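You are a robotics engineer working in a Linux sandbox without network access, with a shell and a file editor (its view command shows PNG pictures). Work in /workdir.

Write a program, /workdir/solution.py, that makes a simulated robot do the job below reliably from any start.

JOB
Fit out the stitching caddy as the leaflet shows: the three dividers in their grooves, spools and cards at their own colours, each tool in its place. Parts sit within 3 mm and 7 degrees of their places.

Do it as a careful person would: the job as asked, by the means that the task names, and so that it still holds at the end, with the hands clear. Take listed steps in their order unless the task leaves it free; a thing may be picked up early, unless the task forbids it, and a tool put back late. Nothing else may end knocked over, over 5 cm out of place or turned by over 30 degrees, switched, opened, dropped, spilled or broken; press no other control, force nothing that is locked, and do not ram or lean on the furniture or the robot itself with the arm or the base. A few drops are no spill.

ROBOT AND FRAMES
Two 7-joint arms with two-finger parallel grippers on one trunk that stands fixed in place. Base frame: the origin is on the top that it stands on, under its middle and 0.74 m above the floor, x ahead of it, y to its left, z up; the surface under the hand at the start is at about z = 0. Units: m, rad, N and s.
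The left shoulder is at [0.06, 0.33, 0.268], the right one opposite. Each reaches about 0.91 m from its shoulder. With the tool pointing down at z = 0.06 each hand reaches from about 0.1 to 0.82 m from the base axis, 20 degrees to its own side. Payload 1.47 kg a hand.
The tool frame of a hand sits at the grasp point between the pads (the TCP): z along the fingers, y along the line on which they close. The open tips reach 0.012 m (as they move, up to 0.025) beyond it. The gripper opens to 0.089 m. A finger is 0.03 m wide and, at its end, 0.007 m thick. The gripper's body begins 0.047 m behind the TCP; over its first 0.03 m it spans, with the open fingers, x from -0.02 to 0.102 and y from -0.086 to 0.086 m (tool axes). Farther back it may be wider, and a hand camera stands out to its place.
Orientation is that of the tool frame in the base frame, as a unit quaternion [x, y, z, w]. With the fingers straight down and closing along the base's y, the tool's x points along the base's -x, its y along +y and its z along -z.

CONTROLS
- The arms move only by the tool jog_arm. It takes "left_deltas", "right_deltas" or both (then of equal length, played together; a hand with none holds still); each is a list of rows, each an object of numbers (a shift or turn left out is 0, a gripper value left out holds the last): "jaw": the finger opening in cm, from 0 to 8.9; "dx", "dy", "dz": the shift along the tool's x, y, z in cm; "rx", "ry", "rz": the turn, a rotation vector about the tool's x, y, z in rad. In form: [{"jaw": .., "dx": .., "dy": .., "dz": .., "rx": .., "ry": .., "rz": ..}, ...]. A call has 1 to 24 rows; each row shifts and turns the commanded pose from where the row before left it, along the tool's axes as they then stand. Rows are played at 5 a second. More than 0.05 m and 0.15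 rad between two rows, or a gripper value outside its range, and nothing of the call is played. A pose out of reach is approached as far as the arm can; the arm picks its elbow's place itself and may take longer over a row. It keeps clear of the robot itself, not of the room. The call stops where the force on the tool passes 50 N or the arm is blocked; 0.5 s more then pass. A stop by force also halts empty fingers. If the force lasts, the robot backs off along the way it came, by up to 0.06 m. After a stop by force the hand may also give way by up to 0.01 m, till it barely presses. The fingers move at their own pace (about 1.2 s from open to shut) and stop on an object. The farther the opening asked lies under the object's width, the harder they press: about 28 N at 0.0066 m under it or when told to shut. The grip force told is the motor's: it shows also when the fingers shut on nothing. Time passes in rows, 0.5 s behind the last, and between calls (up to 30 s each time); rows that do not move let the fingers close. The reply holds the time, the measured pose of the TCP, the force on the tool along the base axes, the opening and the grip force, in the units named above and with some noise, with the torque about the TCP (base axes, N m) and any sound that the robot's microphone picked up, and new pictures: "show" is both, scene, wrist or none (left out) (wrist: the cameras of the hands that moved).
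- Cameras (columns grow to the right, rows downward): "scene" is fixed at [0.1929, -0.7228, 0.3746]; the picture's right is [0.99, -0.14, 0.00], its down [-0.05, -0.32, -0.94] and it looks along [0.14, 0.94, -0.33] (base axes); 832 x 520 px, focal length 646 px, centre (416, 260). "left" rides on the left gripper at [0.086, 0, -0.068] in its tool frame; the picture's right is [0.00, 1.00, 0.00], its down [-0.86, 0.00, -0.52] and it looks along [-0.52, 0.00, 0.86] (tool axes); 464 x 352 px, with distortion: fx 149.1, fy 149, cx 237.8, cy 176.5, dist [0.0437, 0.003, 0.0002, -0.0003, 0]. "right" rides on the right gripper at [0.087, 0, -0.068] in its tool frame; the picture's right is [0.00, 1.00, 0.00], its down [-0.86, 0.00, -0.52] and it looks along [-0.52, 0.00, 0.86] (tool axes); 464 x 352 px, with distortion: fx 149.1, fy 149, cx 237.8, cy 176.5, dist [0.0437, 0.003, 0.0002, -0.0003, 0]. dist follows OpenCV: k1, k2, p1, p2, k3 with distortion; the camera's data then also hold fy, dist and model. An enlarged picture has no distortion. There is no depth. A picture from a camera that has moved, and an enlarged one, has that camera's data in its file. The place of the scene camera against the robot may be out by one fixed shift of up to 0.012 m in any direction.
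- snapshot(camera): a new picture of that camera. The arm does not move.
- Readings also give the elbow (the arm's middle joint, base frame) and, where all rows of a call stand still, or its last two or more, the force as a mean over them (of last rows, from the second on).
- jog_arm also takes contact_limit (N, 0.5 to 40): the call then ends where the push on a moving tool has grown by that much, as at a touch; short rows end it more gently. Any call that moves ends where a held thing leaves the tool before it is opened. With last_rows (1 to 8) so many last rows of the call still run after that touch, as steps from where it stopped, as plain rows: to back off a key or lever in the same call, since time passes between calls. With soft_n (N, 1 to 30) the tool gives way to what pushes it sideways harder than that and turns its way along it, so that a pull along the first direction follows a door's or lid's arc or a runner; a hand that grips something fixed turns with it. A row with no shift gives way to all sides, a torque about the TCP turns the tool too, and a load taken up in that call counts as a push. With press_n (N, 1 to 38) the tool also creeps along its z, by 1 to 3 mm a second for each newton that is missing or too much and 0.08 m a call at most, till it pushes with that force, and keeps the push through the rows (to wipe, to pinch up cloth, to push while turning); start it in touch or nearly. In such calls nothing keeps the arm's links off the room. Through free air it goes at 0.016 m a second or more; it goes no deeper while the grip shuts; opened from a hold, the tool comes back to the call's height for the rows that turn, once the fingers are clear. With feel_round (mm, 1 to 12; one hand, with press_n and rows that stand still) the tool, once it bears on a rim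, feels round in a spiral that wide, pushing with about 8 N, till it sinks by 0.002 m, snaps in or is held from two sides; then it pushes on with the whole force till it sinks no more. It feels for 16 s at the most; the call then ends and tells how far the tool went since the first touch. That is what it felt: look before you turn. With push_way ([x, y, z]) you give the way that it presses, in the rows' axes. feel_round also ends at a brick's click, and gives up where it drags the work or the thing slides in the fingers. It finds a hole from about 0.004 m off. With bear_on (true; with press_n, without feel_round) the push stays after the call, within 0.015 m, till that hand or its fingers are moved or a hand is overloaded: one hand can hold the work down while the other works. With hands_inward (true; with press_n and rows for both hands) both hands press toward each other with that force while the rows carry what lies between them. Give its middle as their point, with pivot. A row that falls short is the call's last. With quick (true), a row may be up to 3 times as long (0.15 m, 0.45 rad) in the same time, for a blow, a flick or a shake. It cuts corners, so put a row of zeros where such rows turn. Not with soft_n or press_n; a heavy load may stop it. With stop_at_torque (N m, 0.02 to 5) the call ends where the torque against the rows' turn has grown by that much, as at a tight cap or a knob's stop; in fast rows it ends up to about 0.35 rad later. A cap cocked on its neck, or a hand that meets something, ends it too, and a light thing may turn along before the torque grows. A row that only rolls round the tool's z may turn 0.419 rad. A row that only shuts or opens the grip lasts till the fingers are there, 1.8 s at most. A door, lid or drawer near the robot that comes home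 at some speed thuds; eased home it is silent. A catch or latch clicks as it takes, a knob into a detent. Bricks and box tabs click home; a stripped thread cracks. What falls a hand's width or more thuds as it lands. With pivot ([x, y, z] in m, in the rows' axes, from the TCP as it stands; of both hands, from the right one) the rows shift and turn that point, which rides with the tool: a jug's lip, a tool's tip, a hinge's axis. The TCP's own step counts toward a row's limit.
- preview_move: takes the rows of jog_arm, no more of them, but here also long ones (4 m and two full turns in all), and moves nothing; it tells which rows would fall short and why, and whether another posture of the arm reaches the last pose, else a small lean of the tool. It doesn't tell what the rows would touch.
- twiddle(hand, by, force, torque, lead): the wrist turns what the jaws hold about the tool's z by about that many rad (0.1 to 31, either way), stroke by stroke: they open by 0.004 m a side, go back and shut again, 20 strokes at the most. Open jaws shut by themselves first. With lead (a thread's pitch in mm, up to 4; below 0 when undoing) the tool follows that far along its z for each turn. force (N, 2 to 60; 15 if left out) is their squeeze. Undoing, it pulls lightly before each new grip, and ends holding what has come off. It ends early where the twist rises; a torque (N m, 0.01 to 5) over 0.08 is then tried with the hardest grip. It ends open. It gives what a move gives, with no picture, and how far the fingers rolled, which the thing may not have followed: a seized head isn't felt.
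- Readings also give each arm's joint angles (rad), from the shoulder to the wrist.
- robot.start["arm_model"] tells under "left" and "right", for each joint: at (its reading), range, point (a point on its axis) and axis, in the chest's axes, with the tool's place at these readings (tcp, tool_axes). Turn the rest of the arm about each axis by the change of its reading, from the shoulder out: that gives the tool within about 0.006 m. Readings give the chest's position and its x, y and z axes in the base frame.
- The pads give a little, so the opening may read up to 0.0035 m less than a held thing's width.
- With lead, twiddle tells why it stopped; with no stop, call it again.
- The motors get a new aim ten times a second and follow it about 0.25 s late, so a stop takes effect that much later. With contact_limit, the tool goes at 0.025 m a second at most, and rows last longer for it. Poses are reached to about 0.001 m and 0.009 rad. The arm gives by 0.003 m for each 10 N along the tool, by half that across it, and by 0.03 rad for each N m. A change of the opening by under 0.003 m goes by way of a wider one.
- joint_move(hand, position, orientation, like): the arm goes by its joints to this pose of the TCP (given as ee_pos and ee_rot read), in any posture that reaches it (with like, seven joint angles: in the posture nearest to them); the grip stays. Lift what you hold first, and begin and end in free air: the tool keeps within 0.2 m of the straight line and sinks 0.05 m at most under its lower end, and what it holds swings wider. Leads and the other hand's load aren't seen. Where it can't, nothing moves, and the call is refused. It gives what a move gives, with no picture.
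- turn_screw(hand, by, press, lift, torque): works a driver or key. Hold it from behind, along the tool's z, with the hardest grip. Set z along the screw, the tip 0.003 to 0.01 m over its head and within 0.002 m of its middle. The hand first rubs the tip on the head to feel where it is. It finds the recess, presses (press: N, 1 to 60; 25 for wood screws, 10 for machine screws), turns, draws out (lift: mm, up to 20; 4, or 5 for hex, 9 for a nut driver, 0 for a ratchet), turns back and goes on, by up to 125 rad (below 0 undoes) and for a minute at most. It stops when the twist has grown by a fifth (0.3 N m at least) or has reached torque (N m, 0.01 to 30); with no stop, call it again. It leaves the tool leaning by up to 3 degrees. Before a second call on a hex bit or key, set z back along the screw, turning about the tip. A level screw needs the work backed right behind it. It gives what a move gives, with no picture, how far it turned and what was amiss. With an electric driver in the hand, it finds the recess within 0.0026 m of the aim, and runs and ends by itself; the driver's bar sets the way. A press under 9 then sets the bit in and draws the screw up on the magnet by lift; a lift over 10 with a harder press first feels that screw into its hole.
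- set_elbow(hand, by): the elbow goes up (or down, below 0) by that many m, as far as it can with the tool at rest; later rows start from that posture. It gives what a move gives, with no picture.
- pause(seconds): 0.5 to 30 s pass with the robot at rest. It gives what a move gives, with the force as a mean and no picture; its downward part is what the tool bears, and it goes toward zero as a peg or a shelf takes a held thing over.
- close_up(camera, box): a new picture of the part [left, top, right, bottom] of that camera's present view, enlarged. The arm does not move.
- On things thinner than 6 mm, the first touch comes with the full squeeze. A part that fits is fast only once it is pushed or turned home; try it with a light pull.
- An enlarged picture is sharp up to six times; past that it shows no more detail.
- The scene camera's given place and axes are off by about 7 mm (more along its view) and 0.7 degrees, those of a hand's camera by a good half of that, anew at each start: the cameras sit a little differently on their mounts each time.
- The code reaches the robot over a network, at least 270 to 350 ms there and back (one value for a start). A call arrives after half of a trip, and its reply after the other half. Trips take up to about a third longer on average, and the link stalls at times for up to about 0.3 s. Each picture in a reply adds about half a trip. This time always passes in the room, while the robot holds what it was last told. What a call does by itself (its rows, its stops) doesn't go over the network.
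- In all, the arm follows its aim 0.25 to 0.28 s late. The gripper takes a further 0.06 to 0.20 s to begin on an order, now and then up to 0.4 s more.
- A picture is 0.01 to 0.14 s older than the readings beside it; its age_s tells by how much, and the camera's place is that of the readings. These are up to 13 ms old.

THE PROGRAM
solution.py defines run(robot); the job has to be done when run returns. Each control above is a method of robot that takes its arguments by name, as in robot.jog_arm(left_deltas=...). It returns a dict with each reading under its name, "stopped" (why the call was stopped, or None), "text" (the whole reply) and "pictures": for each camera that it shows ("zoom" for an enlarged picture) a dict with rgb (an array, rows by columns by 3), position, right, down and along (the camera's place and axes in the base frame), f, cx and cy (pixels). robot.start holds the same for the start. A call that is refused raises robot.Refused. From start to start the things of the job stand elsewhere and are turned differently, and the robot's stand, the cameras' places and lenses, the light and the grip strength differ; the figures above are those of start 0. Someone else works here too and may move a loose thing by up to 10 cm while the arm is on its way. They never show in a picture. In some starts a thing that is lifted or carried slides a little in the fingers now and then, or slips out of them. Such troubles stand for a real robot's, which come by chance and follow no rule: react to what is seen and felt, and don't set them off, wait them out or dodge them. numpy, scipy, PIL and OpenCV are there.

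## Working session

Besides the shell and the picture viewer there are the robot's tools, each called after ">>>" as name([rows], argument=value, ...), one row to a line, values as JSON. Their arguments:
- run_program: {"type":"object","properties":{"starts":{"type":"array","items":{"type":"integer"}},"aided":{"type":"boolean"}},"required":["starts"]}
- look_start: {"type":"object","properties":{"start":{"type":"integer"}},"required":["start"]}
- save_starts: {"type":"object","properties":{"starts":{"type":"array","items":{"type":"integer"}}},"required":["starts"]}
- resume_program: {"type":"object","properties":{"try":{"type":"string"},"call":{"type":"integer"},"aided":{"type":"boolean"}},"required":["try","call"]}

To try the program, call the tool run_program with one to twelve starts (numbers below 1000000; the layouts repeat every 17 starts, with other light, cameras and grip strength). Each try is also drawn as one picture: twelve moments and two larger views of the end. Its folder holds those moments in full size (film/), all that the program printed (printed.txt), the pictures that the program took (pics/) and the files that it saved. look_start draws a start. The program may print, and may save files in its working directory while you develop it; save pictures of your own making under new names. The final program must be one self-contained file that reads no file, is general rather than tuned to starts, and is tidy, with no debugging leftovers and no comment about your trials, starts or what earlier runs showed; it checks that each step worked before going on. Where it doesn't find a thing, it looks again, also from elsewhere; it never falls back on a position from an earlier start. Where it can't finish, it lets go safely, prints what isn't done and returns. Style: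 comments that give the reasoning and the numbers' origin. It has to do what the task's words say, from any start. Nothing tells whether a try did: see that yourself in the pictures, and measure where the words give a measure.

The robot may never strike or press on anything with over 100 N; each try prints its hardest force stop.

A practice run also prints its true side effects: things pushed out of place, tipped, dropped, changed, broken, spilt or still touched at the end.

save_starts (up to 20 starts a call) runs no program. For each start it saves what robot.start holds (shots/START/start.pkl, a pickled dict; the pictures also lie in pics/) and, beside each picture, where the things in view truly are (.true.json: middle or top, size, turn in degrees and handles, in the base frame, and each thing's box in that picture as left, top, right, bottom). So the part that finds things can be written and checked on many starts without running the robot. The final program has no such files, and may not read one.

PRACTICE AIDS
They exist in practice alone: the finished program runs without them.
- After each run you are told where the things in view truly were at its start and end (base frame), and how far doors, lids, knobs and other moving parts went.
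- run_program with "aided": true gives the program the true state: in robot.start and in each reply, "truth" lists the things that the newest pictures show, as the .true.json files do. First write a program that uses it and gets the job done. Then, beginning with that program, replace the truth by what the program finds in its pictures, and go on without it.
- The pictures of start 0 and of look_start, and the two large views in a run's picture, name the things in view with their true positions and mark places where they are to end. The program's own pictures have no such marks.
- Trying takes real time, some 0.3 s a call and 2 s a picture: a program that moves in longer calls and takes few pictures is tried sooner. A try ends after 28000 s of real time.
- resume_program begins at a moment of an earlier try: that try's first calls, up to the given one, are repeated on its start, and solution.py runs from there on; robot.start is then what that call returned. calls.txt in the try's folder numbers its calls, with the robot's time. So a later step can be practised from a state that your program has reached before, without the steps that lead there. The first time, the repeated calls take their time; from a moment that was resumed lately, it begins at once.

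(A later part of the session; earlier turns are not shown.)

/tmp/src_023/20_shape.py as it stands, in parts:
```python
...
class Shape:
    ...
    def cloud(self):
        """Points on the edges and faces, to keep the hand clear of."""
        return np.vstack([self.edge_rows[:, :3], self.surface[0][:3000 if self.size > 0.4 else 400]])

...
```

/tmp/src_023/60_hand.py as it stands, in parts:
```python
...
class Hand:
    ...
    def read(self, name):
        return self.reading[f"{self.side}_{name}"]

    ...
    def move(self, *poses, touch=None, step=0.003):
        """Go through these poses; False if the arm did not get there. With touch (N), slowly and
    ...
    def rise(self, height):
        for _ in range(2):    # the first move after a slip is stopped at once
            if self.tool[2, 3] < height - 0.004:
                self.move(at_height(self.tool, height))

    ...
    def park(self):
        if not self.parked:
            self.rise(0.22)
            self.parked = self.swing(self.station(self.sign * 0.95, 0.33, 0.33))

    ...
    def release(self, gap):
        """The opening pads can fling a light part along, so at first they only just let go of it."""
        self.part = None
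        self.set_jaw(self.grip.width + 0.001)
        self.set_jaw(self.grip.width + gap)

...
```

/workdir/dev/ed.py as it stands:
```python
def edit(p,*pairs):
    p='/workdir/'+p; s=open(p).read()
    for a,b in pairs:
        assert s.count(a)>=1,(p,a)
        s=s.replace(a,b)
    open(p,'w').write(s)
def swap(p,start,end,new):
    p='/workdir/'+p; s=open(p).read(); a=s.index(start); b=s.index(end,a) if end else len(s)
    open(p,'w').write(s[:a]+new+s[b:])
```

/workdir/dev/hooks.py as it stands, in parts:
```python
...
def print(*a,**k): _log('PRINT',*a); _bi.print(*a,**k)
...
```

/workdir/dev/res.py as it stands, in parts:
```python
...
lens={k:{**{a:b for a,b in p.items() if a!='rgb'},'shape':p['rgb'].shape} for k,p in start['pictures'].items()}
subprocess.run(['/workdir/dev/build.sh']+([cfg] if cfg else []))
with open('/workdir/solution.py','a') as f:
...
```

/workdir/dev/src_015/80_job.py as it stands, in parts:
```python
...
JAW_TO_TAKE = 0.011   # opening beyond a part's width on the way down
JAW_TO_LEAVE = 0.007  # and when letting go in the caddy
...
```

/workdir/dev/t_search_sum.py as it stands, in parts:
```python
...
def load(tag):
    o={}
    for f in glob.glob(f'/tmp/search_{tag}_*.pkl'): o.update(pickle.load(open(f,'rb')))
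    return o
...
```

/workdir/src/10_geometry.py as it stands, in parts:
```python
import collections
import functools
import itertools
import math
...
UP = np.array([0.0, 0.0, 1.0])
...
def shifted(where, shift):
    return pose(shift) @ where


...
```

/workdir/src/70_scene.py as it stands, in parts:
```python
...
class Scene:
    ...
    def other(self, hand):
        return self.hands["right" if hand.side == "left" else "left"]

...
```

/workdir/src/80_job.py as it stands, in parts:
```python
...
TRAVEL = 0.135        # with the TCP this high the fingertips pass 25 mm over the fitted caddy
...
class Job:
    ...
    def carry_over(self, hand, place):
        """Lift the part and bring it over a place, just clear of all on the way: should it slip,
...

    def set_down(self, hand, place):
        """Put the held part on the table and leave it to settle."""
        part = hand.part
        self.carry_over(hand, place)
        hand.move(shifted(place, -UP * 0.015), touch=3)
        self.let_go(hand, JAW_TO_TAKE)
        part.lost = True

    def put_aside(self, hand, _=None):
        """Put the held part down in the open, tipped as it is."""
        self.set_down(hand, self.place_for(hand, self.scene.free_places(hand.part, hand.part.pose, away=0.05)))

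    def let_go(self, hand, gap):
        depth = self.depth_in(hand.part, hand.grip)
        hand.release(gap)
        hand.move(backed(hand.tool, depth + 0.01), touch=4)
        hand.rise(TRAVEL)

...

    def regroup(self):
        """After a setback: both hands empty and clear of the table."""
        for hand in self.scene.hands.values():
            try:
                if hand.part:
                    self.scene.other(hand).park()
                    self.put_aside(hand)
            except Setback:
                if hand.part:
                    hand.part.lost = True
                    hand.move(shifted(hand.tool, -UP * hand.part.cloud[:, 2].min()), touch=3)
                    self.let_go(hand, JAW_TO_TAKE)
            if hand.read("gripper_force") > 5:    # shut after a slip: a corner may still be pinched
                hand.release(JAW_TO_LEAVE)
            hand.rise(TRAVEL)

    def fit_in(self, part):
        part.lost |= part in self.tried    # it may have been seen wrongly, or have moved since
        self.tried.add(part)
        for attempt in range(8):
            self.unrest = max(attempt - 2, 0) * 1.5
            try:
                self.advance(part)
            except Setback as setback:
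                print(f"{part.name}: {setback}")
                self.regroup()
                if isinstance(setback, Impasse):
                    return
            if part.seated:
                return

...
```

```bash
cd /workdir; cat > dev/final.py <<'E'
"""final.py RUN: true offsets and tilts at the last pictures of an aided run"""
import pickle,glob,sys,numpy as np,math
for f in sorted(glob.glob(f'/workdir/runs/{sys.argv[1]}*/rec.pkl')):
    st,rec=pickle.load(open(f,'rb')); T=[r[2]['truth'] for r in rec if r[0]=='close_up' and isinstance(r[2],dict) and r[2].get('truth')][-3:]
    seen={}
    for t in sum(T,[]):
        if 'centre' in t: seen[t['name'],tuple(np.round(t['centre'],2))]=t
    print(f.split('/')[-2],' '.join(f"{t['name'].split()[-1][:4]}:{min(t['tilt'],180-t['tilt'])}" for t in seen.values() if any(w in t['name'] for w in ('divider','spool','card','thimble','needle','pincushion')) and 'rack' not in t['name']))
E
python3 dev/final.py 023
python3 - <<'E'
import sys; sys.path.insert(0,'/workdir/dev')
from ed import *
swap('src/80_job.py','    def regroup(self):','    def fit_in(','''    def regroup(self):
        """After a setback: both hands empty and clear of the table."""
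        for hand in self.scene.hands.values():
            for put_away in (self.put_aside, self.put_down):
                with contextlib.suppress(Setback):
                    if hand.part:
                        self.scene.other(hand).park()
                        put_away(hand)
            if hand.read("gripper_force") > 5:    # shut after a slip: a corner may still be pinched
                hand.release(JAW_TO_LEAVE)
            hand.rise(TRAVEL)

''')
swap('src/80_job.py','    def set_down(self, hand, place):','    def put_aside(','''    def put_down(self, hand):
        """Lower the held part till it touches whatever is under it, and leave it to settle."""
        part = hand.part
        hand.move(shifted(hand.tool, -UP * (part.cloud[:, 2].min() + 0.01)), touch=3)
        self.let_go(hand, JAW_TO_TAKE)
        part.lost = True

    def set_down(self, hand, place):
        self.carry_over(hand, place)
        self.put_down(hand)

''')
edit('src/10_geometry.py',('import collections\n','import collections\nimport contextlib\n'))
E
sed -n '/def carry_over/,/def hand_over/p' src/80_job.py
```

```text
023_start11 divi:0 divi:0 divi:0 spoo:0 spoo:0 spoo:0 spoo:0 card:0 card:0 card:0 card:0 pinc:0 case:0 thim:0
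023_start13 divi:0 divi:0 divi:0 spoo:0 spoo:0 spoo:0 spoo:0 card:0 card:0 card:0 card:0 pinc:0 case:0 thim:0
023_start14 divi:0 divi:0 divi:0 spoo:0 spoo:0 spoo:0 spoo:0 card:0 card:0 card:0 card:0 pinc:0 case:0 thim:0
023_start15 divi:0 divi:0 divi:0 spoo:0 spoo:0 spoo:0 spoo:0 card:0 card:0 card:0 card:0 pinc:0 case:0 thim:0
023_start16 divi:0 divi:0 divi:0 spoo:0 spoo:0 spoo:0 spoo:0 card:0 card:0 card:0 card:0 pinc:0 case:0 thim:0
    def carry_over(self, hand, place):
        """Lift the part and bring it over a place, just clear of all on the way: should it slip,
        it does not fall far. Where the table was not seen, something 5 cm high may stand."""
        part, scene = hand.part, self.scene
        tools = np.array([hand.tool] + in_steps([hand.tool] + hand.route(hand.tool, place), 0.019, 0.085))
        load = np.vstack([carry(hand.in_hand, part.shape.cloud[::5]), gripper_shape(round(hand.grip.width / MM)).corners])
        swept = np.array([carry(tool, load) for tool in tools])
        relief = Relief(scene.known(part, scene.post), margin=0.016)
        ground = np.maximum(relief.at(relief.index(swept)), 0.05 * scene.unseen(swept * (1, 1, 0)))
        needed = maximum_filter(tools[:, 2, 3] + (ground - swept[..., 2]).max(1) + CLEARANCE, 3)
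        # Once up and once down: it does not dip between two high things.
        heights = np.minimum(np.maximum.accumulate(needed), np.maximum.accumulate(needed[::-1])[::-1])
        # By feel till it is out of its slot, or off whatever it lay against.
        self.carefully(hand, shifted(hand.tool, UP * CLEARANCE), touch=12)
        self.carefully(hand, *map(at_height, tools, heights))

    def hand_over(self, giver, place):
```

```bash
cd /workdir; pgrep -f t_search; tail -3 /tmp/s0.txt /tmp/s1.txt; wc -l src/*.py
```

```text
8650
8652
    79 src/10_geometry.py
   228 src/20_shape.py
   186 src/30_things.py
    33 src/35_gripper.py
   229 src/40_views.py
   237 src/50_search.py
   250 src/60_hand.py
   370 src/70_scene.py
   112 src/75_grips.py
   462 src/80_job.py
  2186 totaltail: option used in invalid context -- 3
```

```bash
cd /workdir; cat src/80_job.py
```

```text
# ---------------------------------------------------------------------------
# The job: part by part, take it, carry it over, set it in, and check it.
# ---------------------------------------------------------------------------

TRAVEL = 0.135        # with the TCP this high the fingertips pass 25 mm over the fitted caddy
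CLEARANCE = 0.014     # a carried part passes this high over other things
HOVER = 0.003         # a part is lined up with its foot this far over its holder
STEEPEST = 1.1        # the farthest that the tool may lean from straight down (rad)

# The part stands at start, which is its pose or one that looks alike; place is a tool pose.
Plan = collections.namedtuple("Plan", "cost hand grip start place")


class Job:
    def __init__(self, robot):
        self.scene = Scene(robot)
        self.chance = np.random.default_rng(0)
        self.tried = set()
        self.unrest = 0       # after setbacks, chance has this much say in the choice of hand and grip

    # -- planning

    def ends(self, part, grip, wheres, gap):
        """For each hand: the poses of a part among these at which it can have that grip, as
        (cost, pose), the easiest first."""
        hands = self.scene.hands.values()
        wheres = [where for where in wheres if where[2] @ grip.tool[:, 2] < -math.cos(STEEPEST)]
        tools = [where @ grip.tool for where in wheres]
        costs = self.scene.crowding(tools, grip.width + gap, part, grip.width) if tools else []
        result = {hand: [] for hand in hands}
        for hand, (where, tool, cost) in itertools.product(hands, zip(wheres, tools, costs)):
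            if cost < math.inf and hand.strain(tool) < math.inf:
                result[hand].append((cost + hand.strain(tool) + 2 * (math.pi - tilt_of(tool)), where))
        return {hand: sorted(ends, key=lambda end: end[0]) for hand, ends in result.items()}

    def plans(self, part, grips, targets, hands=None):
        """The ways to take a part with one of these grips and bring it into one of these poses."""
        starts, result = [part.pose @ turned for turned in part.alike], []
        for grip in sorted(grips, key=lambda grip: grip.cost):
            if grip.cost > min((plan.cost for plan in result), default=math.inf) + 1:
                break
            picks = self.ends(part, grip, starts, grip.gap)
            places = self.ends(part, grip, targets, min(grip.gap, JAW_TO_LEAVE)) if any(picks.values()) else picks
            for hand in hands or picks:
                whim = self.chance.uniform(0, self.unrest)
                for (pick_cost, start), (place_cost, end) in itertools.product(picks[hand][:6], places[hand][:4]):
                    turning = abs(hand.polar(start @ grip.tool)[2] - hand.polar(end @ grip.tool)[2])
                    cost = grip.cost + pick_cost + place_cost + 0.1 * turning + whim
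                    result.append(Plan(cost, hand, grip, start, end @ grip.tool))
        return result

    def first_in_reach(self, part, plans):
        """The easiest plan whose way the arm can really go."""
        plans = sorted(plans, key=lambda plan: plan.cost)
        for hand in dict.fromkeys(plan.hand for plan in plans):
            self.scene.get_ready(hand, part.pose)
            refused = []
            for plan in plans:
                pick = plan.start @ plan.grip.tool
                if plan.hand is not hand or len(refused) > 15 or any(
                        np.less(gap(tool, bad), (0.01, 0.2)).all() for tool in (pick, plan.place) for bad in refused):
                    continue
                over_pick, over_place = at_height(pick, TRAVEL + 0.02), at_height(plan.place, TRAVEL + 0.02)
                way = hand.route(hand.tool, over_pick) + [pick]
                if not hand.reaches(way):
                    refused.append(pick)
                elif not hand.reaches(way + [over_pick] + hand.route(over_pick, over_place) + [plan.place]):
                    refused.append(plan.place)
                else:
                    return plan
        return None

    def seats(self, part):
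        return [self.scene.seat(part) @ turned for turned in part.alike]

    def meeting(self, part, giver):
        """The poses in which a flat part is handed over: in the air between the arms, its top
        leaning by 45 degrees to the hand that takes it."""
        where = pose((0.33, 0, 0.18), turn([giver.sign * math.pi / 4, 0, 0]))
        return [where @ upright(0, 0, yaw) for yaw in (0, math.pi)]

    def handy_places(self, part, tilt, grips, hands):
        """Free places for a part that is tipped by this angle, where one of these hands can take
        it again with one of these grips."""
        places = self.scene.free_places(part, part.tipped(tilt), away=0.05 * (tilt != 0))
        ends = [end for grip in grips for hand, ends in self.ends(part, grip, places, grip.gap).items()
                if hand in hands for end in ends]
        easy = {id(where): where for cost, where in ends if cost < min(end[0] for end in ends) + 1.5}
        return [where @ upright(0, 0, yaw) for where in easy.values() for yaw in (0, math.pi)]

    def options(self, part):
        """Plans, and what to do at their end, from the shortest way to the longest: straight to the
        part's place; from hand to hand; upright on to the table, to be taken anew; or at least out
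        into the open, lying as one of those ways needs it."""
        scene, tops, seats = self.scene, top_grips(part), self.seats(part)
        yield self.plans(part, tops, seats), self.set_in
        setters = [hand for hand, ends in self.ends(part, tops[0], seats, JAW_TO_LEAVE).items() if ends]
        if part.period:
            grips, givers = edge_grips(part), [scene.other(hand) for hand in setters]
            yield [plan for giver in givers
                   for plan in self.plans(part, grips, self.meeting(part, giver), [giver])], self.hand_over
            lying = -math.pi / 2, [grip for grip in grips if grip.cost < 1], givers
        else:
            grips = side_grips(part)
            lying = math.pi / 2, side_grips(part, [math.pi / 3])[::2], scene.hands.values()
        for rest in ((0, tops[:1], setters), lying):
            yield self.plans(part, tops + grips, self.handy_places(part, *rest)), self.set_down
        starts = part.pose @ part.alike
        grips = [grip for family in makeshift_grips(part)
                 if any(self.ends(part, family[-1], starts, family[-1].gap).values()) for grip in family]
        yield self.plans(part, grips, starts), self.put_aside

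    def pushes(self, part):
        """The ways to push a part into more room, the best first, as (hand, opening, start, end)."""
        scene, result = self.scene, []
        for gain, spot, shift in scene.slides(part):
            for start, opening in fingers_behind(part, spot, unit(shift)):
                hand = min(scene.hands.values(), key=lambda hand: hand.strain(start))
                cost = hand.strain(start) + scene.crowding([start], opening, None)[0]
                if cost < math.inf:
                    way = in_steps([start, shifted(start, shift)], 0.004, 1)
                    clear = np.logical_and.accumulate(scene.crowding(way, opening, part) < math.inf).sum()
                    if clear > 1:
                        cost += self.chance.uniform(0, self.unrest) - 4 * math.log(gain * clear / len(way))
                        result.append((cost, hand, opening, start, way[clear - 1]))
        return [push[1:] for push in sorted(result, key=lambda push: push[0])]

    def choose(self, part):
        for plans, finish in self.options(part):
            if plan := self.first_in_reach(part, plans):
                return plan, finish
        return None, None

    def place_for(self, hand, targets):
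        """The easiest tool pose in reach that brings the held part into one of these poses."""
        for _, where in self.ends(hand.part, hand.grip, targets, JAW_TO_LEAVE)[hand][:12]:
            place = where @ hand.grip.tool
            if hand.reaches(hand.route(hand.tool, at_height(place, TRAVEL + 0.02)) + [place]):
                return place
        raise Setback("the hand cannot bring it there")

    # -- taking

    def pick(self, hand, part, grip):
        hand.set_jaw(grip.width + grip.gap)
        # A hand's camera lies in the plane of a flat part that it takes, so it looks from aside first.
        asides = [at_height(part.pose @ grip.tool @ pose((0, y, -0.08)), TRAVEL) for y in (-0.05, 0.05, 0)]
        costs = self.scene.crowding(asides, grip.width + grip.gap, part) + (0, 0, 5)
        ways = [hand.route(hand.tool, asides[k]) for k in np.argsort(costs + [hand.strain(tool) for tool in asides])]
        self.carefully(hand, *next(filter(hand.reaches, ways), ways[0]))
        views = [hand.look(box_round(part.middle, np.ptp(part.cloud, axis=0) / 2 + 0.015))]
        self.confirm(part, views)
        near = backed(part.pose @ grip.tool, self.depth_in(part, grip) + 0.012)
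        self.carefully(hand, at_height(near, hand.tool[2, 3]))
        self.carefully(hand, near, touch=8)
        views.append(hand.look(box_round(part.middle, np.ptp(part.cloud, axis=0) / 2 + 0.01)))
        self.confirm(part, views)
        lean = math.atan2(part.pose[2, 1], part.pose[2, 2])
        if part.period and 0.05 < abs(lean) < 0.16:
            # Lifted as it leans, it would jam in its slot. The fingers come down square and right it.
            hand.set_jaw(grip.width + grip.gap + 2 * part.hold * abs(lean))
            part.pose = part.pose @ nudge([0, 0, 0, -lean, 0, 0])
        self.grasp(hand, part, grip)

    @staticmethod
    def depth_in(part, grip):
        """How far the fingers have to go back along the tool to be clear of the part."""
        points = carry(inverse(grip.tool), part.shape.cloud)
        return tip_depth(grip.width) - points[np.abs(points[:, 0]) < 0.02, 2].min()

    def confirm(self, part, views):
        """Fit a part to all these pictures. The last one tells whether it is still there."""
        holders = [Body(gripper_shape(round(hand.read("opening") / MM)), hand.tool)
                   for hand in self.scene.hands.values() if hand.part]
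        others = self.scene.known(part) + holders
        lock_on(views, part, doubts_of(part, part.pose, 0.003), others)
        if edges_met(views[-1:], part, others) < 0.5:
            part.lost = True
            raise Setback("it is not where it was")

    def grasp(self, hand, part, grip):
        target, start = part.pose @ grip.tool, hand.tool
        arrived = hand.move(backed(target, -carry(inverse(target), start[:3, 3])[2]), target, touch=3)
        if arrived and part.period and grip.width > part.width:
            # A thin edge is easily missed, so the fingertips go on till they feel what it lies on.
            hand.move(backed(target, -0.003), touch=2, step=0.001)
        # A touch just before the end is the table, under a part that lies flat.
        if carry(inverse(target), hand.tool[:3, 3])[2] < -0.0025 or not hand.close_on(part, grip):
            hand.move(start)
            part.lost = True
            raise Setback("the fingers did not get hold of it")

    def push_free(self, part):
        """Push a part that no hand can take, so that it lies otherwise."""
        for hand, opening, start, end in self.pushes(part)[:20]:
            self.scene.get_ready(hand, start)
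            way = hand.route(hand.tool, at_height(start, TRAVEL))
            if hand.reaches(way + [start, end]):
                hand.set_jaw(opening)
                self.carefully(hand, *way)
                part.lost = self.scene.caddy.lost = True    # the caddy may give way as well
                if hand.move(start, touch=3) and hand.move(end, touch=4):
                    part.pose = shifted(part.pose, end[:3, 3] - start[:3, 3])
                hand.move(between(hand.tool, at_height(start, hand.tool[2, 3]), 0.1), at_height(hand.tool, TRAVEL), touch=8)
                return
        raise Impasse("no hand can take it where it is")

    # -- carrying

    def carefully(self, hand, *poses, touch=None):
        if not hand.move(*poses, touch=touch):
            raise Setback("the hand did not get through")

    def carry_over(self, hand, place):
        """Lift the part and bring it over a place, just clear of all on the way: should it slip,
        it does not fall far. Where the table was not seen, something 5 cm high may stand."""
        part, scene = hand.part, self.scene
        tools = np.array([hand.tool] + in_steps([hand.tool] + hand.route(hand.tool, place), 0.019, 0.085))
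        load = np.vstack([carry(hand.in_hand, part.shape.cloud[::5]), gripper_shape(round(hand.grip.width / MM)).corners])
        swept = np.array([carry(tool, load) for tool in tools])
        relief = Relief(scene.known(part, scene.post), margin=0.016)
        ground = np.maximum(relief.at(relief.index(swept)), 0.05 * scene.unseen(swept * (1, 1, 0)))
        needed = maximum_filter(tools[:, 2, 3] + (ground - swept[..., 2]).max(1) + CLEARANCE, 3)
        # Once up and once down: it does not dip between two high things.
        heights = np.minimum(np.maximum.accumulate(needed), np.maximum.accumulate(needed[::-1])[::-1])
        # By feel till it is out of its slot, or off whatever it lay against.
        self.carefully(hand, shifted(hand.tool, UP * CLEARANCE), touch=12)
        self.carefully(hand, *map(at_height, tools, heights))

    def hand_over(self, giver, place):
        """Pass a flat part that is held by its edges to the other hand, which takes it by its top."""
        part, taker = giver.part, self.scene.other(giver)
        grip = top_grips(part)[0]
        self.carry_over(giver, place)
        taker.swing(taker.station(0, 0.3, 0.3))
        part.pose = min((part.pose @ upright(0, 0, yaw) for yaw in (0, math.pi)),
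                        key=lambda where: taker.strain(where @ grip.tool))
        self.pick(taker, part, grip._replace(gap=2 * grip.gap))
        giver.release(JAW_TO_TAKE)
        giver.move(backed(giver.tool, 0.1))
        giver.park()
        self.set_in(taker, self.place_for(taker, self.seats(part)))

    def put_down(self, hand):
        """Lower the held part till it touches whatever is under it, and leave it to settle."""
        part = hand.part
        hand.move(shifted(hand.tool, -UP * (part.cloud[:, 2].min() + 0.01)), touch=3)
        self.let_go(hand, JAW_TO_TAKE)
        part.lost = True

    def set_down(self, hand, place):
        self.carry_over(hand, place)
        self.put_down(hand)

    def put_aside(self, hand, _=None):
        """Put the held part down in the open, tipped as it is."""
        self.set_down(hand, self.place_for(hand, self.scene.free_places(hand.part, hand.part.pose, away=0.05)))

    def let_go(self, hand, gap):
        depth = self.depth_in(hand.part, hand.grip)
        hand.release(gap)
        hand.move(backed(hand.tool, depth + 0.01), touch=4)
        hand.rise(TRAVEL)

    # -- setting in

    def see_in_hand(self, hand, views, pushed):
        """Fit the held part to these pictures. Seen edge on, a flat part fits in many poses, so it
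        is taken to be held as before, unless it fits clearly better where its weight may have
        drawn it down between the pads, or where a push on one end may have swung it about them."""
        part, others = hand.part, self.scene.known(hand.part)
        doubt = (0.7 * MM, 0.5 * MM, 0.7 * MM, 0.01, min(0.5 * MM / part.shape.size, 0.01), 0.01 * (part.period > 0))
        pads = hand.tool @ pose((0, 0, tip_depth(hand.grip.width) - BITE / 2))
        found = assess(views, part, part.pose, doubt, others, tries=2)
        if found.share < GOOD_FIT:
            changes = [pose(-UP * slide) for slide in np.arange(1.5, 14, 1.5) * MM]
            changes += [pads @ nudge([0, 0, 0, 0, s * swing, 0]) @ inverse(pads)
                        for swing in np.arange(1, 10) * 0.016 for s in SIDES if pushed]
            trials = [assess(views, part, change @ part.pose, doubt, others) for change in changes]
            found = max((trial for trial in trials if trial.share > found.share + 0.05), key=worth_of, default=found)
        part.pose, hand.in_hand = found.pose, inverse(hand.tool) @ found.pose
        if found.share < 0.5:
            raise Setback("it is not in the fingers as it was")

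    def sight(self, hand, doubt, pushed):
        """See the held part and the caddy in the same pictures, so that the camera's errors cancel.
        False if the caddy is not there."""
        part, seat = hand.part, self.scene.seat(hand.part)
        views = [hand.look(np.vstack([part.cloud, carry(seat, part.shape.cloud), box_round(seat[:3, 3], (0.04, 0.04, 0))]))]
        if part.shape.size > 0.1:
            views += [hand.look(box_round(carry(part.pose, [s * part.shape.size / 2, 0, 0.008]), 0.02)) for s in SIDES]
        if not self.scene.see_caddy(views, doubt):
            return False
        self.see_in_hand(hand, views, pushed)
        return True

    def goal(self, hand, lift, lean=(0, 0)):
        """The tool pose that puts the held part this far over its seat, with the least turn."""
        part = hand.part
        seat = self.scene.seat(part)
        spin = yaw_of(inverse(seat) @ part.pose)
        if part.period:
            spin = round(spin / part.period) * part.period
        return seat @ upright(0, 0, spin, lift) @ nudge([0, 0, 0, *lean, 0]) @ inverse(hand.in_hand)

    def miss(self, hand):
        """How far the held part's foot is off its seat: along, across, and up."""
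        return (inverse(self.scene.seat(hand.part)) @ hand.part.pose)[:3, 3]

    def line_up(self, hand):
        """The arm comes to rest up to half a millimetre off its aim, which is all the play that
        there is. Each slight lean about the part's foot brings it to rest anew."""
        part = hand.part
        for k in range(6):
            if np.linalg.norm(self.miss(hand)[:2] / part.play) < 0.6 + 0.08 * k:
                break
            lean = self.chance.uniform(-0.012, 0.012, 2) * (not part.period or (1, 0.3)) * (k > 0)
            hand.move(self.goal(hand, part.entry + HOVER, lean), touch=4)
        hand.aim = hand.tool_reading

    def wiggle(self, hand, reach):
        """Shift the part to and fro under a light push, till it drops over the rim that it stands
        on. The three beats differ, so that both ends of a divider pass over their grooves."""
        part, beat = hand.part, np.arange(1, 25) * math.pi / 12
        swing = reach / (part.shape.size / 2) if part.shape.size > 0.1 else 0
        hand.press_through([part.pose @ upright(reach * math.sin(4 * t), reach * math.sin(3 * t), swing * math.sin(2 * t))
                            @ inverse(hand.in_hand) for t in beat], 3)

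    def push_home(self, hand):
        """Lower the part by feel. True once it stands on the floor of its place."""
        for reach in (0.0013, 0.0013, 0.0022, None):
            above_rim = self.miss(hand)[2] - hand.part.entry + 0.003
            if above_rim < 0 or hand.move(shifted(hand.tool, -UP * above_rim), touch=3, step=0.001):
                hand.move(shifted(hand.tool, -UP * (self.miss(hand)[2] + 0.003)), touch=4, step=0.002)
            if self.miss(hand)[2] < 0.3 * hand.part.entry:
                return True
            if reach:
                self.wiggle(hand, reach)
        # The part may sit deeper in the fingers than it seemed: the picture decides.
        part, scene = hand.part, self.scene
        views = [hand.look(box_round(part.middle, part.shape.size / 2 + 0.02))]
        seated = Body(part.shape, self.goal(hand, 0) @ hand.in_hand)
        return scene.see_caddy(views, 0.002) and lock_on(
            views, seated, doubts_of(part, np.eye(4), MM), scene.known(part), tries=2) > GOOD_FIT

    def set_in(self, hand, place):
        part, scene = hand.part, self.scene
        self.carry_over(hand, place)
        for attempt in range(4):
            if self.sight(hand, 0.003, pushed=attempt > 0):
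                hover = self.goal(hand, part.entry + HOVER)
                hand.move(at_height(hover, hand.tool[2, 3]), hover, touch=4)
            if scene.caddy.lost or not self.sight(hand, 0.001, pushed=attempt > 0):
                scene.find_caddy()
                self.carry_over(hand, self.place_for(hand, self.seats(part)))
                continue
            self.line_up(hand)
            if self.push_home(hand):
                self.let_go(hand, JAW_TO_LEAVE)
                return self.check(hand, part)
            hand.move(shifted(hand.tool, UP * (part.entry + 0.02 - self.miss(hand)[2])), touch=12)
        raise Setback("it does not go in")

    # -- checking

    def check(self, hand, part):
        """Look at the part just set in, from a little aside, so that a flat one shows its face."""
        scene = self.scene
        hand.move(min((hand.tool @ pose((0, s * 0.04, 0)) for s in SIDES), key=hand.strain))
        part.pose = scene.seat(part)
        views = [hand.look(np.vstack([part.cloud, box_round(part.pose[:3, 3], (0.04, 0.04, 0))]))]
        if not (scene.see_caddy(views, 0.002) and scene.sits(part, views)):
            part.lost = True
            raise Setback("it is not seen to sit in its place")

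    def inspect(self):
        """Look the whole caddy over: a part may have been knocked or moved since it was set in."""
        scene = self.scene
        if not scene.see_caddy(views := scene.views_of_caddy(), 0.003):
            scene.find_caddy()
            views = scene.views_of_caddy()
        for part in scene.parts:
            if part.seated:
                scene.sits(part, views)

    # -- the whole

    def advance(self, part):
        """Bring a part into its place, or at least to where that is easier."""
        scene = self.scene
        if scene.caddy.lost:
            scene.find_caddy()
        if part.lost:
            scene.find_again(part)
        part.seated = scene.in_place(part)
        if not part.seated:
            plan, finish = self.choose(part) if part.misses < 4 else (None, None)
            if not plan:
                part.misses = 0
                return self.push_free(part)
            part.pose, part.misses = plan.start, part.misses + 1
            self.pick(plan.hand, part, plan.grip)
            part.misses = 0
            finish(plan.hand, plan.place)

    def regroup(self):
        """After a setback: both hands empty and clear of the table."""
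        for hand in self.scene.hands.values():
            for put_away in (self.put_aside, self.put_down):
                with contextlib.suppress(Setback):
                    if hand.part:
                        self.scene.other(hand).park()
                        put_away(hand)
            if hand.read("gripper_force") > 5:    # shut after a slip: a corner may still be pinched
                hand.release(JAW_TO_LEAVE)
            hand.rise(TRAVEL)

    def fit_in(self, part):
        part.lost |= part in self.tried    # it may have been seen wrongly, or have moved since
        self.tried.add(part)
        for attempt in range(8):
            self.unrest = max(attempt - 2, 0) * 1.5
            try:
                self.advance(part)
            except Setback as setback:
                print(f"{part.name}: {setback}")
                self.regroup()
                if isinstance(setback, Impasse):
                    return
            if part.seated:
                return

    def run(self):
        """The handle divider locks the short ones and is in the way of the hands, so it goes in
        only when all else has been seen in its place."""
        self.scene.take_stock()
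        *others, handle = self.scene.parts
        for _ in range(5):
            due = [part for part in others if not part.seated] or [handle] * (not handle.seated)
            if not due:
                return
            for part in due:
                self.fit_in(part)
            self.inspect()

    def finish(self):
        self.regroup()
        for hand in self.scene.hands.values():
            hand.park()
        left = [part.name for part in self.scene.parts if not part.seated]
        print("not done: " + ", ".join(left) if left else "all parts are in their places")


def run(robot):
    job = Job(robot)
    try:
        job.run()
    except Setback as setback:
        print(setback)
    job.finish()
```

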